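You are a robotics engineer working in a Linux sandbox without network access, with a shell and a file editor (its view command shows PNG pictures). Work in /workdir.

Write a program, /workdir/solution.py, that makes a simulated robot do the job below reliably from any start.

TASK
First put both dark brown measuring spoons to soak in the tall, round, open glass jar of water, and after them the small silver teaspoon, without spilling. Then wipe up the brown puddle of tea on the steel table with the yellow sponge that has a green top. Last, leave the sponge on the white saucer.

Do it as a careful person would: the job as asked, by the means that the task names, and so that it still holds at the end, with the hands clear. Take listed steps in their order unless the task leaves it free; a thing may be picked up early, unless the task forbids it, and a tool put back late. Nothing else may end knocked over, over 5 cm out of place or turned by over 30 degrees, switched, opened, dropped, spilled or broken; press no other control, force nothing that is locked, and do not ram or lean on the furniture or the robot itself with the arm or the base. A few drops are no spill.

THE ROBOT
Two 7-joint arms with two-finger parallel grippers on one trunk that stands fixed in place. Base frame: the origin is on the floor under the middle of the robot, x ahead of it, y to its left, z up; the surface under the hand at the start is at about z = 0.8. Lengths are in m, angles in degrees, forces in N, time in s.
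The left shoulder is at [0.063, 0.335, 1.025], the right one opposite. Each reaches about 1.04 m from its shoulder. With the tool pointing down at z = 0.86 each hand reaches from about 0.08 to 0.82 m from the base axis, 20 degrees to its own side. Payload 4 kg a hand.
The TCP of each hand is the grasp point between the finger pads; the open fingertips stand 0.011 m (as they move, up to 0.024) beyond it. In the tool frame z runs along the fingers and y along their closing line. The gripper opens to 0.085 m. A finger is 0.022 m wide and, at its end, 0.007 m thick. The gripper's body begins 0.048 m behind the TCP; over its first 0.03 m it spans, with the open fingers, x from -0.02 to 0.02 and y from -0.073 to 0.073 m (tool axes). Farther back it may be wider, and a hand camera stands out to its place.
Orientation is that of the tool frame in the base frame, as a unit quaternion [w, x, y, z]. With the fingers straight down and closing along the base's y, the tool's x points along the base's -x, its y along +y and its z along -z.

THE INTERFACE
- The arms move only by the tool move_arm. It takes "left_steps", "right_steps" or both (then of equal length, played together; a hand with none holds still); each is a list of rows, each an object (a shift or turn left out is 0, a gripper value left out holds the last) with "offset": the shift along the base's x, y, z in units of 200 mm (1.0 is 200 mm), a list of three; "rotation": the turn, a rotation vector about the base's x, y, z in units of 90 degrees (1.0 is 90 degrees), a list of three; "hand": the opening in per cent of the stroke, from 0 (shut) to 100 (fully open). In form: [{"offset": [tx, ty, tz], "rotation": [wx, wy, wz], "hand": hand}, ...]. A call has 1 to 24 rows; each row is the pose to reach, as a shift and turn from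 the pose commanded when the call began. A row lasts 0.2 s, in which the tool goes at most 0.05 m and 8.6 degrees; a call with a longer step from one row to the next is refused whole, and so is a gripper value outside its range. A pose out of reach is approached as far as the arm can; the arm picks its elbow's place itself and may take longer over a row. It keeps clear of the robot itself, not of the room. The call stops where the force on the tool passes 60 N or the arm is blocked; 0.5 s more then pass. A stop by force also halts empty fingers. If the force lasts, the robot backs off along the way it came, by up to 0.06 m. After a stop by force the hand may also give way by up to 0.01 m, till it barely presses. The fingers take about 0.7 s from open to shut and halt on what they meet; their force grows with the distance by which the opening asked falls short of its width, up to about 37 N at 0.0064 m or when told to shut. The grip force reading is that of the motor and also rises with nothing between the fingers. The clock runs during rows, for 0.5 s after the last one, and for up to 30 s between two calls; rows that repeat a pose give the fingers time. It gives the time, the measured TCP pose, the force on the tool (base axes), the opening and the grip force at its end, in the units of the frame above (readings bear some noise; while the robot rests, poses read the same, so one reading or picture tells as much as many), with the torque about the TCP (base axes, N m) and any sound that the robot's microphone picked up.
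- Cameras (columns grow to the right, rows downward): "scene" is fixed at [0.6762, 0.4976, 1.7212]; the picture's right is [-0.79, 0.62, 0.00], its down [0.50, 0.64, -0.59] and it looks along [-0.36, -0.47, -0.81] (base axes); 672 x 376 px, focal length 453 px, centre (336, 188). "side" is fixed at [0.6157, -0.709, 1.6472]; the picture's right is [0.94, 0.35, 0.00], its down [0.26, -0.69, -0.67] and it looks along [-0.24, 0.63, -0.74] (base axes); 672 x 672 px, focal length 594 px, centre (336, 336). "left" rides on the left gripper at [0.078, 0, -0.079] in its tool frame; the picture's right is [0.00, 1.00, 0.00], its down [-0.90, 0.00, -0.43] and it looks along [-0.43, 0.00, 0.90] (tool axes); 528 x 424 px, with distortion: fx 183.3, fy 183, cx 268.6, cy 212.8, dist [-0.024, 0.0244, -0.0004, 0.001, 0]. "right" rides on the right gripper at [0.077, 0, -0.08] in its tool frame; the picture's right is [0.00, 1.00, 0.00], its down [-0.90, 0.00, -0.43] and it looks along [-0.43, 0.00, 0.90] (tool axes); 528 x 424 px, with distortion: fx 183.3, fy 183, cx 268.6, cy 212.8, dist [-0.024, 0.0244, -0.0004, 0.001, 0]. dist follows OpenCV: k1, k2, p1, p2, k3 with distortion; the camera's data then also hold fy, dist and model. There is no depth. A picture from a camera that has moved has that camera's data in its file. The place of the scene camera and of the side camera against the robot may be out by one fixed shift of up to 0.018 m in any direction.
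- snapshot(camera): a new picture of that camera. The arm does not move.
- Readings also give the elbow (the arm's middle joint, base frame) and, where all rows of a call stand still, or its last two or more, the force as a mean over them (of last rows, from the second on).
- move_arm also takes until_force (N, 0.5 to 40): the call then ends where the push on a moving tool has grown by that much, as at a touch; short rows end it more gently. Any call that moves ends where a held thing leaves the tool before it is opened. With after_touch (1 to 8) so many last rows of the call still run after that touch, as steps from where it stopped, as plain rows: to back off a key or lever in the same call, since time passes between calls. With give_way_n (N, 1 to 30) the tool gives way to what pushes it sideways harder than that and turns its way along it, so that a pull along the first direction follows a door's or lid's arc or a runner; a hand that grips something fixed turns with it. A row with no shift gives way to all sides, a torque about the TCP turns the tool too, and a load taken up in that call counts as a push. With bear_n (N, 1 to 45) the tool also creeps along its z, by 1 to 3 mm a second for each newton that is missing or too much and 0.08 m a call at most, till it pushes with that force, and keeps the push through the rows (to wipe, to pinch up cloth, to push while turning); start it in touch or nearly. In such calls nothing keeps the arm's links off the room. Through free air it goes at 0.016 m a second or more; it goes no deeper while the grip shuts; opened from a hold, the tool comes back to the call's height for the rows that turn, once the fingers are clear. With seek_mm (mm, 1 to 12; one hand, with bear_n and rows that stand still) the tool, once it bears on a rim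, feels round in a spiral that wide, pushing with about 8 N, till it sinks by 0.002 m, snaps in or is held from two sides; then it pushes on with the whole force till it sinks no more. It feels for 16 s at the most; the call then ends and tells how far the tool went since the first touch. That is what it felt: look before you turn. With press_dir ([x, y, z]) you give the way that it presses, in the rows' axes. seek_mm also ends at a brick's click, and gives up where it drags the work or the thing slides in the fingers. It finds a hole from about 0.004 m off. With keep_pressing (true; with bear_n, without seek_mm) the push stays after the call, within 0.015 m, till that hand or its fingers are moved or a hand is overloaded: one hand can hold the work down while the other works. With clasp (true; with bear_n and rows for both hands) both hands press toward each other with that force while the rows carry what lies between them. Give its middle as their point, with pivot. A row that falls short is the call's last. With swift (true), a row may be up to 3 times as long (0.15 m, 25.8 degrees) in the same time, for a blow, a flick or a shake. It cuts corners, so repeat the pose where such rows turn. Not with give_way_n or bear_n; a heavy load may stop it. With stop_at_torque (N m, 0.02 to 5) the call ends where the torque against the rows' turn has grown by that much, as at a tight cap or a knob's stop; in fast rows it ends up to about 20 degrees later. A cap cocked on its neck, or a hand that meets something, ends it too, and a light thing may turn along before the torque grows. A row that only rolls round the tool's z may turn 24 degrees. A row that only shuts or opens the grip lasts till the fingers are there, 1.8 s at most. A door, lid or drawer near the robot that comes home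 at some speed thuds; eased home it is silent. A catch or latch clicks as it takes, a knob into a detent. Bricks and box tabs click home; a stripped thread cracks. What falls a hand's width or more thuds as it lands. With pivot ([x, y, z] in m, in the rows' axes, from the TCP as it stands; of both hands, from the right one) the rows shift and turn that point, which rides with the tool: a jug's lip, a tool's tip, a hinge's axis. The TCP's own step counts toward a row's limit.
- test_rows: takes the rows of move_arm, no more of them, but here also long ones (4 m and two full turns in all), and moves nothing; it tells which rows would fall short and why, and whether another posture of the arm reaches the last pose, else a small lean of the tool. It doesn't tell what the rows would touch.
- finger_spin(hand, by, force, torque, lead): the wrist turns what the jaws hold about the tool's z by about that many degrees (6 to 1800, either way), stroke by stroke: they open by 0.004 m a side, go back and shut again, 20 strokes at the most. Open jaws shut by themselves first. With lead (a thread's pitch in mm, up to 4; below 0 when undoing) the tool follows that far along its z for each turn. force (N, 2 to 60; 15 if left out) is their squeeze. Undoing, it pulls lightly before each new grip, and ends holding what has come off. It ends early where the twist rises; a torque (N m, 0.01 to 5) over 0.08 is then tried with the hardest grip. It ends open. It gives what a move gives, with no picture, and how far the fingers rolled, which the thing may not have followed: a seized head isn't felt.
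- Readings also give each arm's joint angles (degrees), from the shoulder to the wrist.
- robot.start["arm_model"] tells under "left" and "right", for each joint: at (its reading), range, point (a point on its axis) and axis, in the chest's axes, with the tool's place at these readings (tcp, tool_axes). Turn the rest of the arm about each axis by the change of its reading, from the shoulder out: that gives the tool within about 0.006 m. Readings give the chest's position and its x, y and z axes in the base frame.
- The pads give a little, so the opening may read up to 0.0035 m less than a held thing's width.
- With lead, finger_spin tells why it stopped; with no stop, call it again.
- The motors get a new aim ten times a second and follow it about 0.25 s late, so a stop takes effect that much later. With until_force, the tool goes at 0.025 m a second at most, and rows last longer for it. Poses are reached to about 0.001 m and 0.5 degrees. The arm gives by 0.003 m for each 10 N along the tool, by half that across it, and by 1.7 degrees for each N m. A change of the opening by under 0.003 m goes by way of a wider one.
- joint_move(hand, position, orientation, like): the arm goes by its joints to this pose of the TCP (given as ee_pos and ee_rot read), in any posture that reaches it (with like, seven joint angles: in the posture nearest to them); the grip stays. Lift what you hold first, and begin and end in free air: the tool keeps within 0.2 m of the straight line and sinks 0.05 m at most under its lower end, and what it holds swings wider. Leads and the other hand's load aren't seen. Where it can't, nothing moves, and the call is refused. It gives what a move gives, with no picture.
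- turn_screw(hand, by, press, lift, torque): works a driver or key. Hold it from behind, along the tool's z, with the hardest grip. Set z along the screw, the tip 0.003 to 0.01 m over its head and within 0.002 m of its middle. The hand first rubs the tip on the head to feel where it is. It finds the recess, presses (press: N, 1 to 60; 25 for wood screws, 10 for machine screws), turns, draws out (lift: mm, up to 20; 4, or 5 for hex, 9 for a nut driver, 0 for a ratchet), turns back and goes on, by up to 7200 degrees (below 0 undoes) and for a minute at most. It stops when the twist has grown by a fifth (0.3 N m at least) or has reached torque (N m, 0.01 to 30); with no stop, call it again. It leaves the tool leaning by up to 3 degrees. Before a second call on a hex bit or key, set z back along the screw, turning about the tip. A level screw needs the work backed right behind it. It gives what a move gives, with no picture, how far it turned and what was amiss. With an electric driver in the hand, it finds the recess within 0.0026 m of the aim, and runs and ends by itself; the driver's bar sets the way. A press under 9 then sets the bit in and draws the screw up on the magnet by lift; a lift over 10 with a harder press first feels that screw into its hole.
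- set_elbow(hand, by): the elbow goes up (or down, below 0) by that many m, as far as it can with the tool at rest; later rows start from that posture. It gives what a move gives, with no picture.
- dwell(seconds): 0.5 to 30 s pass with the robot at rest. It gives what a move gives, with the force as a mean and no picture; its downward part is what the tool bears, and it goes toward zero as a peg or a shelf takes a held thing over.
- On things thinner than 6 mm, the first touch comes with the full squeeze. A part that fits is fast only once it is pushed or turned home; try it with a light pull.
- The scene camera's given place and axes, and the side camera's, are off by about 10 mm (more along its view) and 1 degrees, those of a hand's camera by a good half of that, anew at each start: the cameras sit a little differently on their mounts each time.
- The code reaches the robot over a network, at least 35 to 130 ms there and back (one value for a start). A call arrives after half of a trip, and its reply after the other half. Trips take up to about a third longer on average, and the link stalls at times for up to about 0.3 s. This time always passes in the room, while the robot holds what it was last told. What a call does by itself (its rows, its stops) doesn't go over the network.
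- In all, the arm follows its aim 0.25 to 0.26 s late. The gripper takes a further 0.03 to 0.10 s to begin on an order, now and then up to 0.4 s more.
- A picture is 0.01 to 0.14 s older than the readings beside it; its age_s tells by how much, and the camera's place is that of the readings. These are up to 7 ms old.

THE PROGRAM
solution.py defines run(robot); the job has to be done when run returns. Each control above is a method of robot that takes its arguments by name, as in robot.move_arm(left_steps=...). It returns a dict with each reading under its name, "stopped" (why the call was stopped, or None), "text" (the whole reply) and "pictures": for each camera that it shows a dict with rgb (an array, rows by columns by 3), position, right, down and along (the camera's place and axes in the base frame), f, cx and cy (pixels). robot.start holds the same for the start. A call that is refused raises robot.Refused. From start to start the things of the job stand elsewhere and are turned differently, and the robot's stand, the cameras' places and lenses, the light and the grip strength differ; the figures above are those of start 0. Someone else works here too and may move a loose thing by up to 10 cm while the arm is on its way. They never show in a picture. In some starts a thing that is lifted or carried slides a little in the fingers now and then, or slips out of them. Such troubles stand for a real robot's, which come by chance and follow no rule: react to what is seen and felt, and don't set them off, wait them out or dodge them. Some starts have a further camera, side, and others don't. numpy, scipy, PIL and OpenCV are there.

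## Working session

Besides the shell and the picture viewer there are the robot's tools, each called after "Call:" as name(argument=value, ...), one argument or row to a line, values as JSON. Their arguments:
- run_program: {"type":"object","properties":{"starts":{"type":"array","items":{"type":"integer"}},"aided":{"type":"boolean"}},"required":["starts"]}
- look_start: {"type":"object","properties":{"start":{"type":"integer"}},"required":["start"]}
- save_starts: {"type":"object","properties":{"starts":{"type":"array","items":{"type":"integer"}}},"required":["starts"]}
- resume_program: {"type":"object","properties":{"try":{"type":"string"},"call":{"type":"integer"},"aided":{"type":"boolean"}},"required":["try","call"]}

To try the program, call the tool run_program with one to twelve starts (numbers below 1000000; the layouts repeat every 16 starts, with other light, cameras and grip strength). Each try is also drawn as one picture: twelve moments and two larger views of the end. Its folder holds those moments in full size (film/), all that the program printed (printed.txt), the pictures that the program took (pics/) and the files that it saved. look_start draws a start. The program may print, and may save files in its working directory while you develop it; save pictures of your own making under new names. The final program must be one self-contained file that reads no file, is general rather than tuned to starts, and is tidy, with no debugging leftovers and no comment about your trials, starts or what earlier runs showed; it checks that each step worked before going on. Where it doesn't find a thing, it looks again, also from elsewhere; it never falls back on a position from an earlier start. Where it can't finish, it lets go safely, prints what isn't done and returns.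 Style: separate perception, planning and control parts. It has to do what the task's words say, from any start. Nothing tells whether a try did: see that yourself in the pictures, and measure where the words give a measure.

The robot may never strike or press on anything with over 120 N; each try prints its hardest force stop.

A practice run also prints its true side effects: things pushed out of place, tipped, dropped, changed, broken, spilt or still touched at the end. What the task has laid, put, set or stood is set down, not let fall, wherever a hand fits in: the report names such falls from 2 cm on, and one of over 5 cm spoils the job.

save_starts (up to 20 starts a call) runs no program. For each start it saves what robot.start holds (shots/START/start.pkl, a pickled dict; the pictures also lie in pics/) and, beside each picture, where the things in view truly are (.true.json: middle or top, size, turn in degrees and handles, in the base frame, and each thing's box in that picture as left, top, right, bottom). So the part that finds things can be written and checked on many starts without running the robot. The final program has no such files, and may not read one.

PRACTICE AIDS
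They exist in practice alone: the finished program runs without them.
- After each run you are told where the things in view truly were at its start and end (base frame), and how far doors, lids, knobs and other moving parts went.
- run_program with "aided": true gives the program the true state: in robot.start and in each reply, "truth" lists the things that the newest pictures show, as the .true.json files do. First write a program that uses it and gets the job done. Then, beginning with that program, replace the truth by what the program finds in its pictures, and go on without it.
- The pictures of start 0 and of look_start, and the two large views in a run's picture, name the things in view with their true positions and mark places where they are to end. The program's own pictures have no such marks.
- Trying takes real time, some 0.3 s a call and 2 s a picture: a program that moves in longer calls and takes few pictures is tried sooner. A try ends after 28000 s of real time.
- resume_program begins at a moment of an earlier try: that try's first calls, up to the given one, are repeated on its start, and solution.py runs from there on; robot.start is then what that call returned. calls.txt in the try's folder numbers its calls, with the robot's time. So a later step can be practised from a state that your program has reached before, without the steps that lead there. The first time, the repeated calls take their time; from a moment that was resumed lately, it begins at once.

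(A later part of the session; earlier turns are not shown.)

```bash
cd /workdir && cat src/b_kin.py src/e_ctl.py
```

```text
# ======================================================================================
# Geometry and kinematics
#
# A pose is [x, y, z, yaw, pitch, roll]. With all angles zero the fingers point down and
# the hand camera is on the robot's side. A positive pitch swings the fingers toward the
# yaw's direction, so that the camera comes to lie underneath. The yaw is not wrapped.
# ======================================================================================

MIRROR = {"left": -1, "right": 1}
UPPER_ARM, FOREARM, WRIST_TO_TCP = 0.4208, 0.3143, 0.3095
JOINT_LOW = np.array([-150, -110, -1, 14, -158, 20, -158])
JOINT_HIGH = np.array([150, 110, 1, 140, 158, 113, 158])
CAMERA_IN_TOOL = np.array([0.077, 0.0, -0.08])
PINCH = np.array([0.0, 0.0, 0.021])
FULL_OPENING = 0.085


def turn(axis, angle):
    """Rotation matrices about a base axis (0, 1, 2), for any array of angles."""
    angle = np.radians(angle)
    i, j = (axis + 1) % 3, (axis + 2) % 3
    matrix = np.zeros(np.shape(angle) + (3, 3))
    matrix[..., axis, axis] = 1
    matrix[..., i, i] = matrix[..., j, j] = np.cos(angle)
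    matrix[..., j, i] = np.sin(angle)
    matrix[..., i, j] = -np.sin(angle)
    return matrix


def tool_axes(pose):
    pose = np.asarray(pose, float)
    return turn(2, pose[..., 3]) @ turn(0, pose[..., 5]) @ turn(1, 180 - pose[..., 4])


def heading(angle):
    angle = np.radians(angle)
    return np.stack([np.cos(angle), np.sin(angle)], -1)


def bearing(vector):
    vector = np.asarray(vector)
    return np.degrees(np.arctan2(vector[..., 1], vector[..., 0]))


def wrap(angle, period=360):
    return (angle + period / 2) % period - period / 2


def best_of(rated):
    """The best of (rating, thing) pairs, or None if there are none."""
    return max(rated, key=lambda entry: entry[0], default=(0, None))[1]


def ring(middle, radius, z):
    return np.array([[*(middle[:2] + radius * heading(angle)), z] for angle in range(0, 360, 30)])


def distance(a, b):
    return np.linalg.norm(np.asarray(a)[..., :2] - np.asarray(b)[..., :2], axis=-1)


def segment_distance(points, a, b):
    along = np.clip((points - a) @ (b - a) / max((b - a) @ (b - a), 1e-12), 0, 1)
    return np.linalg.norm(points - a - along[..., None] * (b - a), axis=-1)


def placed(poses, points):
    """Points fixed to the tool, at each of the poses."""
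    poses = np.atleast_2d(poses)
    return points @ np.swapaxes(tool_axes(poses), 1, 2) + poses[:, None, :3]


def pose_placing(point_in_tool, point, yaw, pitch=0.0, roll=0.0):
    """The pose that brings a point fixed to the tool to a point in the room."""
    pose = np.array([0, 0, 0, yaw, pitch, roll], float)
    pose[:3] = np.asarray(point) - tool_axes(pose) @ point_in_tool
    return pose


def shifted(pose, dx=0.0, dy=0.0, dz=0.0):
    return pose + np.array([dx, dy, dz, 0, 0, 0])


def at_height(pose, z):
    return shifted(pose, dz=z - pose[2])


def shoulder(side):
    return np.array([0.06, -0.33 * MIRROR[side], 1.0247])


def joint_angles(side, poses):
    """Inverse kinematics with the elbow straight up; NaN where a pose is out of reach."""
    poses = np.atleast_2d(poses)
    axes = tool_axes(poses)
    wrist = poses[:, :3] - WRIST_TO_TCP * axes[:, :, 2] - shoulder(side)
    reach = np.linalg.norm(wrist, axis=1)
    with np.errstate(invalid="ignore"):
        elbow = 180 - np.degrees(np.arccos((UPPER_ARM**2 + FOREARM**2 - reach**2) / (2 * UPPER_ARM * FOREARM)))
        lift = np.degrees(np.arccos(wrist[:, 2] / reach)
                          - np.arccos((UPPER_ARM**2 + reach**2 - FOREARM**2) / (2 * UPPER_ARM * reach)))
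    swing = bearing(wrist)
    rest = np.swapaxes(turn(2, swing) @ turn(1, lift + elbow), 1, 2) @ axes @ turn(2, 180)
    first = np.degrees(np.arctan2(rest[:, 1, 2], rest[:, 0, 2]))
    bend = np.degrees(np.arccos(np.clip(rest[:, 2, 2], -1, 1)))
    last = np.degrees(np.arctan2(rest[:, 2, 1], -rest[:, 2, 0]))
    sign = MIRROR[side]
    return np.stack([sign * swing, lift, 0 * lift, elbow, -sign * first, bend, -sign * last], 1)


def joint_margins(side, poses):
    """Degrees left to the nearest joint limit at each pose; far below zero where the arm can't get there."""
    poses = np.atleast_2d(poses)
    angles = joint_angles(side, poses)
    margins = np.delete(np.minimum(angles - JOINT_LOW, JOINT_HIGH - angles), 2, axis=1).min(1)
    same_turn = np.abs(poses[:, 3] - rough_yaw(side, angles[:, 0], angles[:, 6])) < 180
    return np.where(same_turn, margins, -99.0)


def rough_yaw(side, first_joint, last_joint):
    """Tells which whole turn an unwrapped yaw is in."""
    return MIRROR[side] * (first_joint + last_joint - 180)


def joint_margin(side, path):
    """The least margin along a finely sampled path."""
    jumps = np.abs(np.diff(joint_angles(side, path), axis=0))
    return -99.0 if (jumps > 30).any() else float(joint_margins(side, path).min())


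def path_lengths(waypoints, step, turn_step):
    """Running length of a path, counted in steps of the given size."""
    change = np.diff(waypoints, axis=0)
    size = np.maximum(np.linalg.norm(change[:, :3], axis=1) / step,
                      np.linalg.norm(change[:, 3:], axis=1) / turn_step)
    return np.concatenate([[0], np.cumsum(size + 1e-9)])


def poses_along(waypoints, lengths, at):
    return np.stack([np.interp(at, lengths, column) for column in np.asarray(waypoints).T], 1)


def sample_path(waypoints, step=0.02, turn_step=6.0):
    lengths = path_lengths(waypoints, step, turn_step)
    return poses_along(waypoints, lengths, np.union1d(np.arange(0, lengths[-1], 1.0), lengths))


# ======================================================================================
# Control
# ======================================================================================

class Setback(Exception):
    """A step did not work out; the table has to be looked at again."""


@dataclass
class Load:
    """What a hand holds: points on it in the tool frame, the grasp that took it, and where the hand last had it."""
    points: np.ndarray
    grasp: Grasp
    last_pose: np.ndarray


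class Arm:
    """Moves one arm through poses and keeps its latest readings."""

    MAX_ROWS = 20

    def __init__(self, robot, side):
        self.robot, self.side = robot, side
        self.reply = robot.start
        self.mount = stated_mount(robot.start["pictures"][side], self.pose)
        self.load = None

    def view(self):
        return View(self.robot.snapshot(camera=self.side)["pictures"][self.side], self.pose, self.mount)

    def reading(self, name):
        return self.reply[f"{self.side}_{name}"]

    @property
    def opening(self):
        return self.reading("opening")

    @property
    def pose(self):
        """The measured pose."""
        w, x, y, z = self.reading("ee_rot")
        turned = Rotation.from_quat([x, y, z, w]) * Rotation.from_euler("y", 180, degrees=True)
        yaw, roll, pitch = turned.as_euler("ZXY", degrees=True)
        pose = np.array([*self.reading("ee_pos"), yaw, -pitch, roll])
        swing = bearing(pose[:3] - WRIST_TO_TCP * tool_axes(pose)[:, 2] - shoulder(self.side))
        rough = rough_yaw(self.side, MIRROR[self.side] * swing, self.reading("joint angles")[6])
        pose[3] = rough + wrap(yaw - rough)
        return pose

    @property
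    def line(self):
        """Shoulder, elbow, wrist and TCP."""
        pose = self.pose
        return np.array([shoulder(self.side), self.reading("elbow"), pose[:3] - WRIST_TO_TCP * tool_axes(pose)[:, 2], pose[:3]])

    @property
    def body(self):
        """Points on the hand and on what it holds, in the tool frame."""
        return np.vstack([hand_points(self.opening), *([self.load.points] if self.load else [])])

    def is_at(self, pose, tolerance, turn_tolerance):
        turned = Rotation.from_matrix(tool_axes(pose) @ tool_axes(self.pose).T).magnitude()
        return np.linalg.norm(pose[:3] - self.pose[:3]) < tolerance and np.degrees(turned) < turn_tolerance

    def play(self, poses, opening=None, **options):
        """One call of move_arm. Returns why it did not get to the last pose, or None."""
        offsets = (poses[:, :3] - self.pose[:3]) / 0.2
        turns = Rotation.from_matrix(tool_axes(poses) @ tool_axes(self.pose).T).as_rotvec(degrees=True) / 90
        rows = [{"offset": offset.tolist(), "rotation": rotation.tolist()} for offset, rotation in zip(offsets, turns)]
        if opening is not None:
            rows[0]["hand"] = stroke_percent(opening)
        try:
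            self.reply = self.robot.move_arm(**{f"{self.side}_steps": rows}, **options)
        except self.robot.Refused as refusal:
            return str(refusal)
        stopped = self.reply["stopped"]
        if self.load:
            self.load.last_pose = self.pose
            if self.opening < THINNEST_HANDLE or "left the tool" in (stopped or ""):
                self.load, stopped = None, "what it held slipped out"
        if not stopped and not self.is_at(poses[-1], 0.02 if "bear_n" in options else 0.007, 3.0):
            stopped = "the arm fell short"
        return stopped

    def follow(self, waypoints, step=None, turn_step=7.5, opening=None, **options):
        """Goes through the waypoints, easing in and out. Returns why it did not arrive, or None."""
        waypoints = np.vstack([self.pose, waypoints])
        lengths = path_lengths(waypoints, step or (0.03 if self.load else 0.04), turn_step)
        if lengths[-1] < 0.07 and opening is None:
            return None
        calls = int(np.ceil(lengths[-1] / (self.MAX_ROWS - 2)))
        for begin, end in itertools.pairwise(np.linspace(0, lengths[-1], calls + 1)):
            rows = np.arange(int(np.ceil(end - begin)) + 2)
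            speed = np.minimum(np.minimum(rows + 1, rows[::-1] + 1) / 3, 1)
            poses = poses_along(waypoints, lengths, begin + (end - begin) * np.cumsum(speed) / speed.sum())
            if stopped := self.play(poses, opening, **options):
                return stopped
            opening = None
        return None

    def move(self, waypoints, **options):
        if stopped := self.follow(waypoints, **options):
            raise Setback(f"the {self.side} arm did not arrive: {stopped}")

    def touch(self, waypoints, step, force=2.5):
        """Creeps through the waypoints; True if it met something on the way."""
        stopped = self.follow(waypoints, step=step, turn_step=2.0, until_force=force)
        if stopped and "as much as was asked" not in stopped:
            raise Setback(f"the {self.side} arm did not arrive: {stopped}")
        return bool(stopped)

    def rise(self, height):
        self.move(shifted(self.pose, dz=height), step=0.015)

    def trim(self, goal):
        """Takes out what the arm is off by, at the end of a move."""
        if not self.is_at(goal, 0.0015, 1.0):
            self.move(goal, step=0.01)

    def straighten(self):
        """The elbow creeps round from move to move, but the plans count on it being up. Needs free air."""
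        if abs(self.reading("joint angles")[2]) > 30:
            with contextlib.suppress(self.robot.Refused):
                self.reply = self.robot.joint_move(
                    hand=self.side, position=list(self.reading("ee_pos")), orientation=list(self.reading("ee_rot")),
                    like=np.nan_to_num(joint_angles(self.side, self.pose)[0]).tolist())

    def set_opening(self, opening):
        self.reply = self.robot.move_arm(**{f"{self.side}_steps": [{"hand": stroke_percent(opening)}]})

    def let_go(self, opening):
        self.load = None
        self.set_opening(opening)


def stroke_percent(opening):
    return float(np.clip(100 * opening / FULL_OPENING, 0, 100))
```

```bash
cd /workdir && cat src/d_plan.py
```

```text
# ======================================================================================
# Planning
# ======================================================================================

CLUTTER_HEIGHT, BACK_CLUTTER_HEIGHT = 0.105, 0.28
HIGH_CRUISE, LOW_CRUISE = TABLE_Z + 0.23, TABLE_Z + 0.08
SAFELY_OVER_TABLE_X, BOUNCE = 0.36, 0.45
FINGER_WIDTH = 0.022
TOP_GRASP_RATING = 3
SPONGE_SQUEEZE = 0.047


def fingertip_z(opening):
    """How far the fingertips stand beyond the TCP."""
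    return float(np.interp(opening, [0, 0.02, 0.03, 0.05, 0.07, 0.085], [0.024, 0.0237, 0.0232, 0.021, 0.0165, 0.011]))


def cross_section(x_low, x_high, y_half, z, spacing=0.012):
    """Points round a rectangular cross-section of the hand."""
    xs = np.linspace(x_low, x_high, 2 + int((x_high - x_low) / spacing))
    ys = np.linspace(-y_half, y_half, 2 + int(2 * y_half / spacing))
    return [(x, y, z) for x in xs for y in ys if x in (x_low, x_high) or abs(y) == y_half]


def hand_points(opening):
    """Points on the skin of the hand and the wrist, in the tool frame."""
    tip, half = fingertip_z(opening), opening / 2
    points = []
    for back in np.linspace(0, 0.0375, 7):
        points += cross_section(-0.011, 0.011, half + 0.0075, tip - back, 0.03)
    for back, depth, width in ((0.042, 0.0135, half + 0.02), (0.046, 0.0135, half + 0.028), (0.051, 0.0135, half + 0.031),
                               (0.056, 0.019, half + 0.035), (0.066, 0.019, 0.044 + 0.4 * opening),
                               (0.077, 0.019, 0.054 + 0.3 * opening), (0.088, 0.02, 0.063 + 0.2 * opening)):
        points += cross_section(-depth, depth, width, tip - back)
    points += cross_section(-0.02, 0.02, 0.07, -0.075) + cross_section(-0.038, 0.038, 0.04, -0.075, 0.02)
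    for z in (-0.087, -0.105, -0.125):
        points += cross_section(-0.057, 0.102, 0.025, z, 0.02) + cross_section(-0.03, 0.03, 0.045, z, 0.02)
    for z in (-0.14, -0.175):
        points += cross_section(-0.04, 0.083, 0.05, z, 0.025)
    for z in np.arange(-0.2, -0.37, -0.04):
        points += [(*(0.047 * heading(angle)), z) for angle in range(0, 360, 45)]
    return np.array(points)


def block_distance(sideways, above):
    """Distance from an upright block, given those from its side and from its top."""
    return np.hypot(np.maximum(sideways, 0), np.maximum(above, 0)) + np.minimum(np.maximum(sideways, above), 0)


class Space:
    """The room that one hand may move in. load has points on what it holds; handled things are no obstacles."""

    def __init__(self, scene, side, other_arm, load, handled):
        self.scene, self.side, self.other_arm, self.load, self.handled = scene, side, other_arm, load, handled
        self.blocks = [block[1:] for block in scene.blocks() if all(block[0] is not thing for thing in handled)]
        self.blocks += [(np.zeros(2), np.zeros(2), 0.04, 2.0)]
        self.blocks += [(shoulder(s)[:2], shoulder(s)[:2], 0.06, 1.1) for s in MIRROR]
        ground = np.array(scene.open_ground + [np.array([x, y]) for x in (-0.3, 0.2) for y in (-0.45, 0.45)])
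        self.ground_edges, self.back_x = ConvexHull(ground).equations, ground[:, 0].max()

    def handling(self, thing):
        return Space(self.scene, self.side, self.other_arm, self.load, (*self.handled, thing))

    def gaps_to_things(self, points):
        gaps = [block_distance(segment_distance(points[..., :2], a, b) - radius, points[..., 2] - top).min()
                for a, b, radius, top in self.blocks]
        return gaps + [segment_distance(points, a, b).min() - 0.1 for a, b in itertools.pairwise(self.other_arm)]

    def gap_to_things(self, points):
        return min(self.gaps_to_things(points))

    def gap_to_clutter(self, points):
        inside = -(points[..., :2] @ self.ground_edges[:, :2].T + self.ground_edges[:, 2]).max(-1)
        height = points[..., 2] - TABLE_Z
        return min(block_distance(inside, height - CLUTTER_HEIGHT).min(),
                   block_distance(self.back_x + 0.05 - points[..., 0], height - BACK_CLUTTER_HEIGHT).min())

    def gaps(self, poses, body):
        """The least gap to each thing, to the clutter and to the table."""
        points = placed(poses, body)
        return np.array([*self.gaps_to_things(points), self.gap_to_clutter(points), points[..., 2].min() - TABLE_Z])

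    def overhang(self, poses):
        """How far a held thing gets toward the table's front edge, over which it may bounce if it slips."""
        if self.load is None:
            return 0
        x, _, z = placed(poses, self.load.mean(0)[None])[:, 0].T
        return max(SAFELY_OVER_TABLE_X + (BOUNCE * (z - TABLE_Z) - x).max(), 0)

    def route(self, start, goal, body, cruise):
        """Waypoints from start to goal that keep clear and within the joints' ranges, or None."""
        if joint_margin(self.side, goal) < -2:
            return None
        own_overhang = self.overhang([start, goal])
        least_margin = min(0.0, joint_margin(self.side, start) - 2, joint_margin(self.side, goal) - 2)
        least_gaps = np.minimum(0.025, np.minimum(self.gaps(start, body), self.gaps(goal, body)) - 0.003)

        def free(*waypoints):
            path = sample_path(waypoints)
            return (joint_margin(self.side, path) >= least_margin and self.overhang(path) <= own_overhang + 0.08
                    and all((self.gaps(poses, body) >= least_gaps).all() for poses in (path[::4], path)))

        def risk(waypoints):
            return round((self.overhang(sample_path([start, *waypoints])) - own_overhang) / 0.02)

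        plain = sorted(plain_routes(start, goal, cruise), key=risk)
        return next((waypoints for waypoints in plain if free(start, *waypoints)), None) or winding_route(start, goal, free)


def plain_routes(start, goal, cruise):
    """Straight there, or up, across and down: first at the cruising height, then at others."""
    if distance(start, goal) < 0.15 or min(start[2], goal[2]) >= cruise:
        yield [goal]
    heights = [TABLE_Z + height for height in (0.08, 0.14, 0.23, 0.28, 0.33)]
    for height in sorted(heights, key=lambda height: abs(height - cruise) + (height < cruise)):
        up, over = at_height(start, max(height, start[2])), at_height(goal, max(height, goal[2]))
        for first in (shifted(up, *(share * (goal - start)[:2])) for share in (0.3, 0, 0.6)):
            yield [first, over, goal]
            for shift, yaw, tilt in ((0.4, 1, 0), (0.4, 0.5, 0), (0.4, 0.5, 1), (0.4, 0, 1), (1, 1, 0)):
                yield [first, first + (over - first) * [shift, shift, tilt, yaw, tilt, tilt], over, goal]


def winding_route(start, goal, free):
    """Grows a tree of free moves from each end till the two meet; None if they don't."""
    def apart(a, b):
        return path_lengths([a, b], 0.1, 40)[-1]

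    def nearest(tree, pose):
        return min(tree, key=lambda branch: apart(branch[-1], pose))

    random, trees = np.random.default_rng(0), ([[start]], [[goal]])
    for grown, spread in zip(itertools.cycle((0, 1)), np.linspace(0.12, 0.4, 900)):
        aim = start + (goal - start) * random.random(6) + random.normal(size=6) * [spread, spread, spread / 2, 30, 12, 0]
        branch = nearest(trees[grown], aim)
        branch = [*branch, branch[-1] + (aim - branch[-1]) / max(apart(branch[-1], aim), 1)]
        if free(*branch[-2:]):
            trees[grown].append(branch)
            other = nearest(trees[1 - grown], branch[-1])
            if free(branch[-1], other[-1]):
                return straightened(other + branch[::-1] if grown else branch + other[::-1], free)
    return None


def straightened(poses, free):
    """The waypoints after the first pose, without those that can be cut off."""
    last = next(i for i in range(len(poses) - 1, 0, -1) if i == 1 or free(poses[0], poses[i]))
    return [poses[last]] + (straightened(poses[last:], free) if last < len(poses) - 1 else [])


def all_yaws(side):
    return -MIRROR[side] * np.arange(-30, 391, 15)


def yaw_turns(side, yaw):
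    """The unwrapped values of a yaw that this arm's wrist may take."""
    first = yaw % 360 - 360 * (side == "right")
    return [value for value in (first - 360, first, first + 360) if -90 < -MIRROR[side] * value < 450]


def way_to_look(space, start, body, cruise, targets, spots, liked_yaw=None, lowest=-0.55):
    """The way to a pose with the camera at one of the spots (best first) and the targets in clear view.

    lowest tells how far toward the fingers the view is free, as a slope against the tool's z.
    """
    yaws, pitches = np.meshgrid(all_yaws(space.side), [0, -12, 12, -25, 25, -38, 38, 50])
    poses = np.zeros((yaws.size, 6))
    poses[:, 3], poses[:, 4] = yaws.ravel(), pitches.ravel()
    axes = tool_axes(poses)
    turning = np.abs(poses[:, 3] - (start[3] if liked_yaw is None else liked_yaw)) / 90 + np.abs(poses[:, 4]) / 30
    options = []
    for rank, spot in enumerate(spots):
        x, y, z = np.moveaxis((np.asarray(targets) - spot) @ axes, -1, 0)
        in_view = ((x < 0.36 * z) & (x > lowest * z) & (np.abs(y) < 0.9 * z)).all(1)
        poses[:, :3] = spot - axes @ CAMERA_IN_TOOL
        margins = joint_margins(space.side, poses)
        costs = rank / 2 + turning + np.maximum(15 - margins, 0) / 8
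        options += [(costs[i], poses[i].copy()) for i in np.flatnonzero(in_view & (margins > 2))]
    options.sort(key=lambda option: option[0])
    free = (pose for _, pose in options if space.gaps(pose, body).min() > 0.025)
    return next(filter(None, (space.route(start, pose, body, cruise) for pose in itertools.islice(free, 5))), None)


def spots_over(middle, heights, direction):
    return [np.array([*(middle[:2] + shift * heading(direction)), TABLE_Z + height])
            for shifts in ((0, 0.03, -0.03, 0.07, -0.07), (-0.11, -0.15)) for height in heights for shift in shifts]


def spots_beside_jar(jar, dip_yaw):
    """Places from which the right camera sees the water past the left hand."""
    sides = bearing(shoulder("right")[:2] - jar) + np.array([40, 15, 65, -10, -35, 85])
    sides = sorted(sides, key=lambda side: -min(abs(wrap(side - dip_yaw - 180)), 70))
    return [np.array([*(jar + reach * heading(side)), z])
            for side in sides for reach, z in ((0.2, 1.2), (0.26, 1.22), (0.33, 1.25))]


@dataclass
class Grasp:
    """The pose at which the fingers shut, and their opening on the way down."""
    pose: np.ndarray
    opening: float

    def above(self, height):
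        return shifted(self.pose, dz=height)

    def moved(self, shift):
        return Grasp(shifted(self.pose, *shift), self.opening)


def rate_grasp(space, grasp):
    """Up to TOP_GRASP_RATING; None if the hand can't get down there."""
    descent = np.array([grasp.above(height) for height in (0.06, 0.03, 0.0)])
    margin = joint_margin(space.side, descent)
    if margin < -2:
        return None
    points = placed(descent, hand_points(grasp.opening))
    to_things, to_clutter = space.gap_to_things(points), space.gap_to_clutter(points)
    if to_things < 0.003:
        return None
    return min(margin, 10) / 10 + min(to_things, 0.02) / 0.01 + min(to_clutter, 0) / 0.015


def best_grasp(space, options, usable=lambda grasp: True):
    """The best usable one of (grasp, penalty) pairs, or None."""
    best, best_rating = None, -np.inf
    for grasp, penalty in sorted(options, key=lambda option: option[1]):
        if TOP_GRASP_RATING - penalty <= best_rating:
            break
        rating = rate_grasp(space, grasp)
        if rating is not None and rating - penalty > best_rating and usable(grasp):
            best, best_rating = grasp, rating - penalty
    return best


def both_ways(*sizes):
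    return [0] + [sign * size for size in sizes for sign in (-1, 1)]


def tip_lift(pitch, roll, opening):
    """How far the middle between the fingertips lies above their lowest corner."""
    return np.abs(np.sin(np.radians([pitch, roll]))) @ [FINGER_WIDTH / 2, opening / 2 + 0.0075]


def handle_grasp(space, spoon, places, facings, pitches):
    """Fingers on both edges of the handle, at one of the places along it, with their tips on the table.

    Where the hand doesn't fit upright and in line with the handle, it comes skewed or slanted.
    """
    kind, options = spoon.kind, []
    for along, skew, pitch, roll in itertools.product(places, both_ways(12, 24, 40), pitches, both_ways(8, 16)):
        opening = kind.width(along) + 0.017 + FINGER_WIDTH * abs(np.tan(np.radians(skew)))
        if tip_lift(0, roll, opening) < kind.height(along) - 0.0015:
            tips = spoon.point(along, tip_lift(pitch, roll, opening))
            penalty = abs(skew) / 12 + abs(pitch) / 5 + abs(roll) / 3
            options += [(Grasp(pose_placing([0, 0, fingertip_z(opening)], tips, yaw, pitch, roll), opening), penalty)
                        for facing in facings for yaw in yaw_turns(space.side, spoon.angle + facing + skew)]

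    def room_to_turn(grasp):
        turned = placed(grasp.pose, Hold.taken(spoon, grasp.pose).points())
        return abs(wrap(grasp.pose[3] - spoon.angle, 180)) < 1 or space.gap_to_things(turned) > 0

    return best_grasp(space, options, room_to_turn)


def spoon_grasp(space, spoon):
    """The grasp for a dip, with the bowl under the camera."""
    return handle_grasp(space, spoon, [spoon.kind.grip_at], [180], both_ways(10, 20))


def plan_shift(space, spoon):
    """For a spoon that lies too near something: any grasp of its handle, and a shift (x, y) into the open; or None."""
    places = np.linspace(spoon.kind.handle[-2][0] - 0.01, 0.015, 5)
    grasp = handle_grasp(space, spoon, places, [180, 0], both_ways(15, 30) + [-45])
    if grasp is None:
        return None
    points = placed(grasp.pose, Hold.taken(spoon, grasp.pose).points())
    least_x = min(SAFELY_OVER_TABLE_X, points[..., 0].min())
    rated = []
    for reach, direction in itertools.product((0.06, 0.1, 0.15, 0.2), range(0, 360, 30)):
        shift = reach * heading(direction)
        moved, rating = points + [*shift, 0], rate_grasp(space, grasp.moved(shift))
        room = min(space.gap_to_things(moved), space.gap_to_clutter(moved), 0.07)
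        if rating is not None and room > 0.01 and moved[..., 0].min() >= least_x:
            rated.append((rating + 100 * room - 10 * reach, shift))
    rated.sort(key=lambda entry: -entry[0])
    return next(((grasp, shift) for _, shift in rated[:12] if spoon_grasp(space, spoon.moved(shift))), None)


@dataclass
class Dip:
    """A spoon is lowered straight down to the release pose, where its bowl is over spot (from the jar's axis)."""
    release: np.ndarray
    spot: np.ndarray
    bowl_z: float

    def with_bowl_at(self, z):
        return shifted(self.release, dz=z - self.bowl_z)

    @property
    def over(self):
        return self.with_bowl_at(HANDLES_TOP_Z + 0.035)


def release_opening(hold):
    return hold.kind.width(hold.kind.grip_at) + 0.01


def dip_options(hold, hand):
    """Poses at yaw 0 that stand the spoon on the floor of a jar at the origin.

    With each go the height by which the hand has to stop short, and a rating.
    """
    steps = np.arange(-0.036, 0.037, 0.004)
    floor = JAR_FLOOR_Z + hold.kind.bowl_length / 2 - 0.002
    poses = np.array([pose_placing(hold.bowl, [x, y, floor], 0, hold.angle - lean, roll)
                      for x, y, lean, roll in itertools.product(steps, steps, (3, 8, 14, 20), (-8, 0, 8))])
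    spoon = placed(poses, hold.points())
    from_wall = JAR_INNER_RADIUS - np.where(spoon[..., 2] < JAR_RIM_Z + 0.005, distance(spoon, (0, 0)), 0).max(1)
    poses, from_wall = poses[from_wall > 0.003], from_wall[from_wall > 0.003]
    points = placed(poses, hand)
    from_rim = np.maximum(np.abs(distance(points, (0, 0)) - (JAR_RADIUS + JAR_INNER_RADIUS) / 2) - 0.0015, 0)
    needed = JAR_RIM_Z + np.sqrt(np.maximum(0.006**2 - from_rim**2, 0)) - points[..., 2]
    lifts = np.where(from_rim < 0.006, needed, 0).max(1).clip(0)
    lean = hold.angle - poses[:, 4]
    ratings = 700 * np.minimum(from_wall, 0.007) - 200 * lifts + lean / 8 - np.abs(poses[:, 5]) / 8
    fit = lifts + floor < JAR_RIM_Z - 0.015
    return poses[fit], lifts[fit], ratings[fit]


def clearance_from(standing):
    """A function that gives, for sets of points that come straight down, the least gap to the spoons in the jar."""
    low, step, gaps = np.array([-0.1, -0.1, TABLE_Z]), 0.002, np.ones((101, 101, 116), np.float32)
    for centre, radius in zip(*standing_spheres(standing)):
        x, y, z = (np.float32(cells * step + offset) for cells, offset in zip(np.indices(gaps.shape, sparse=True), low - centre))
        gaps = np.minimum(gaps, np.sqrt(x * x + y * y + np.maximum(z, 0) ** 2) - np.float32(radius))

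    def least_gap(points):
        cells = np.moveaxis(np.round((points - low) / step).astype(int), -1, 0)
        return gaps.ravel()[np.ravel_multi_index(cells, gaps.shape, mode="clip")].min(-1)

    return least_gap


def plan_dip(space, hold, liked_yaw=None, blocked=()):
    """The dip that keeps best clear of the jar, of the spoons in it and of the spots found blocked; or None.

    The spoon needs a free way right to the jar's floor, and its handle should not cross the others.
    """
    jar, standing, body = space.scene.jar, space.scene.standing, hand_points(release_opening(hold))
    poses, lifts, ratings = dip_options(hold, body)
    if not len(poses):
        return None
    spoon, handle = placed(poses, hold.points()), placed(poses, np.linspace(hold.end, hold.bowl, 12)[:7]) * [1, 1, 0]
    poses[:, 2] += lifts
    hand, bowls = placed(poses, body[body[:, 2] > -0.09]), placed(poses, hold.bowl[None])[:, 0]
    gap = clearance_from(standing)
    liked_yaw, pull = (280, 1 / 60) if liked_yaw is None else (liked_yaw, 1 / 12)
    rated = []
    for yaw in np.arange(180, 381, 10):
        about = turn(2, yaw)
        turned = np.column_stack([poses[:, :3] @ about.T + [*jar, 0], poses[:, 3] + yaw, poses[:, 4:]])
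        raised = turned + np.outer(HANDLES_TOP_Z + 0.035 - bowls[:, 2], np.eye(6)[2])
        margins = np.minimum(joint_margins(space.side, turned), joint_margins(space.side, raised))
        if margins.max() < 1:
            continue
        spots = (bowls @ about.T)[:, :2]
        total = (ratings + np.minimum(margins, 12) / 4 - pull * abs(yaw - liked_yaw)
                 + 1000 * np.minimum(gap(spoon @ about.T), 0.007) + 1500 * np.minimum(gap(hand @ about.T), 0.006)
                 + 250 * np.minimum(gap(handle @ about.T), 0.02)
                 - sum(600 * np.maximum(0.033 - distance(spots, bowl), 0) for bowl, _ in standing)
                 - sum(600 * np.maximum(0.025 - distance(spots, spot), 0) for spot in blocked))
        best = np.argmax(np.where(margins >= 1, total, -np.inf))
        dip = Dip(turned[best], spots[best], bowls[best, 2])
        points = placed(dip.release, body)
        if joint_margin(space.side, sample_path([dip.over, dip.release])) > 0 and space.gap_to_things(points) > 0.01:
            rated.append((total[best] + 500 * min(space.gap_to_clutter(points) - 0.01, 0), dip))
    return best_of(rated)


def sponge_pose(middle, yaw, pitch, roll=0, bottom_z=TABLE_Z):
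    """The fingertips end a little above the sponge's underside."""
    tips = [*middle, bottom_z + 0.007 + 0.7 * tip_lift(pitch, roll, SPONGE_SQUEEZE)]
    return pose_placing([0, 0, fingertip_z(SPONGE_SQUEEZE)], tips, yaw, pitch, roll)


def sponge_grasp(space, sponge, tea):
    """Across the sponge's width, at a slant that also lets it get at the tea and onto the saucer."""
    @functools.cache
    def share_wiped(pitch):
        if space.scene.saucer is not None and saucer_grasp(space.handling(space.scene.saucer), 0, pitch) is None:
            return 0
        strokes = None if tea is None else wiping_strokes(space, tea, 0, pitch)
        return 1 if tea is None else 0 if strokes is None else share_swept(strokes, tea)

    bottom_z = SAUCER_BED_Z + 0.005 if sponge.raised else TABLE_Z
    options = [(Grasp(sponge_pose(sponge.middle, yaw, pitch, roll, bottom_z), FULL_OPENING),
                abs(skew) / 12 + abs(pitch) / 6 + abs(roll) / 4)
               for flip, skew, pitch, roll in itertools.product((0, 180), both_ways(18), both_ways(12, 24), both_ways(8, 16))
               for yaw in yaw_turns(space.side, sponge.angle + flip + skew)]
    grasps = (best_grasp(space, options, lambda grasp: share_wiped(grasp.pose[4]) > least) for least in (0.96, 0.85, 0))
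    return next(filter(None, grasps), None)


def sponge_points():
    """The outline of the held sponge, in the tool frame."""
    return np.array(cross_section(-SPONGE_LENGTH / 2, SPONGE_LENGTH / 2, SPONGE_WIDTH / 2, 0.026, 0.02))


def share_swept(poses, tea):
    """How much of the tea, and of the thin film round it, comes under the sponge."""
    wet = tea[::1 + len(tea) // 100, None] + 0.015 * heading(np.arange(0, 360, 45))
    middles = placed(poses, sponge_points().mean(0)[None])[:, 0, :2]
    apart = np.abs((wet[..., None, :] - middles) @ turn(2, poses[0, 3])[:2, :2])
    return (apart < [SPONGE_LENGTH / 2, SPONGE_SQUEEZE / 2]).all(-1).any(-1).mean()


def pushed_clear(space, poses, body):
    """The poses, each shifted sideways as far as it takes to get past the things."""
    poses = poses.copy()
    for a, b, radius, top in 3 * space.blocks:
        points = placed(poses, body)
        gaps = block_distance(segment_distance(points[..., :2], a, b) - radius, points[..., 2] - top).min(1)
        poses[:, :2] += np.maximum(0.009 - gaps, 0)[:, None] * heading(bearing(poses[:, :2] - (a + b) / 2))
    return poses


def wiping_strokes(space, tea, start_yaw, pitch):
    """A path that takes the sponge, broadside on, over as much of the tea as it can and back; or None."""
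    body = np.vstack([hand_points(SPONGE_WIDTH), sponge_points()])
    rated = []
    for yaw in all_yaws(space.side):
        along, across = tea @ heading(yaw), tea @ heading(yaw + 90)
        low, high = along.min() + 0.027, along.max() - 0.027
        lanes = np.linspace(low, high, 2 + int((high - low) / 0.055)) if high > low else [(low + high) / 2]
        ends = np.array([across.min() - 0.02, across.max() + 0.02])
        straight = sample_path([sponge_pose(lane * heading(yaw) + end * heading(yaw + 90), yaw, pitch)
                                for i, lane in enumerate(lanes) for end in ends[::(-1) ** i]], 0.015)
        if joint_margins(space.side, straight).max() < 0:
            continue
        stroke = pushed_clear(space, straight, body)
        path = sample_path([shifted(stroke[0], dz=0.05), *stroke])
        margin, points, share = joint_margin(space.side, path), placed(path, body), share_swept(stroke, tea)
        gap = min(space.gap_to_things(points), 0.025 + 0.3 * space.gap_to_clutter(points))
        if margin > 0 and gap > 0.006 and share > 0:
            rating = 150 * share + 200 * min(gap, 0.025) + min(margin, 15) / 5 - abs(yaw - start_yaw) / 120
            rated.append((rating, np.vstack([stroke, stroke[-2::-1]])))
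    return best_of(rated)


def saucer_grasp(space, start_yaw, pitch):
    """The pose at which the held sponge lies in the middle of the saucer."""
    return best_grasp(space, [(Grasp(sponge_pose(space.scene.saucer, yaw, pitch, 0, SAUCER_BED_Z), FULL_OPENING),
                               abs(yaw - start_yaw) / 180) for yaw in all_yaws(space.side)])
```

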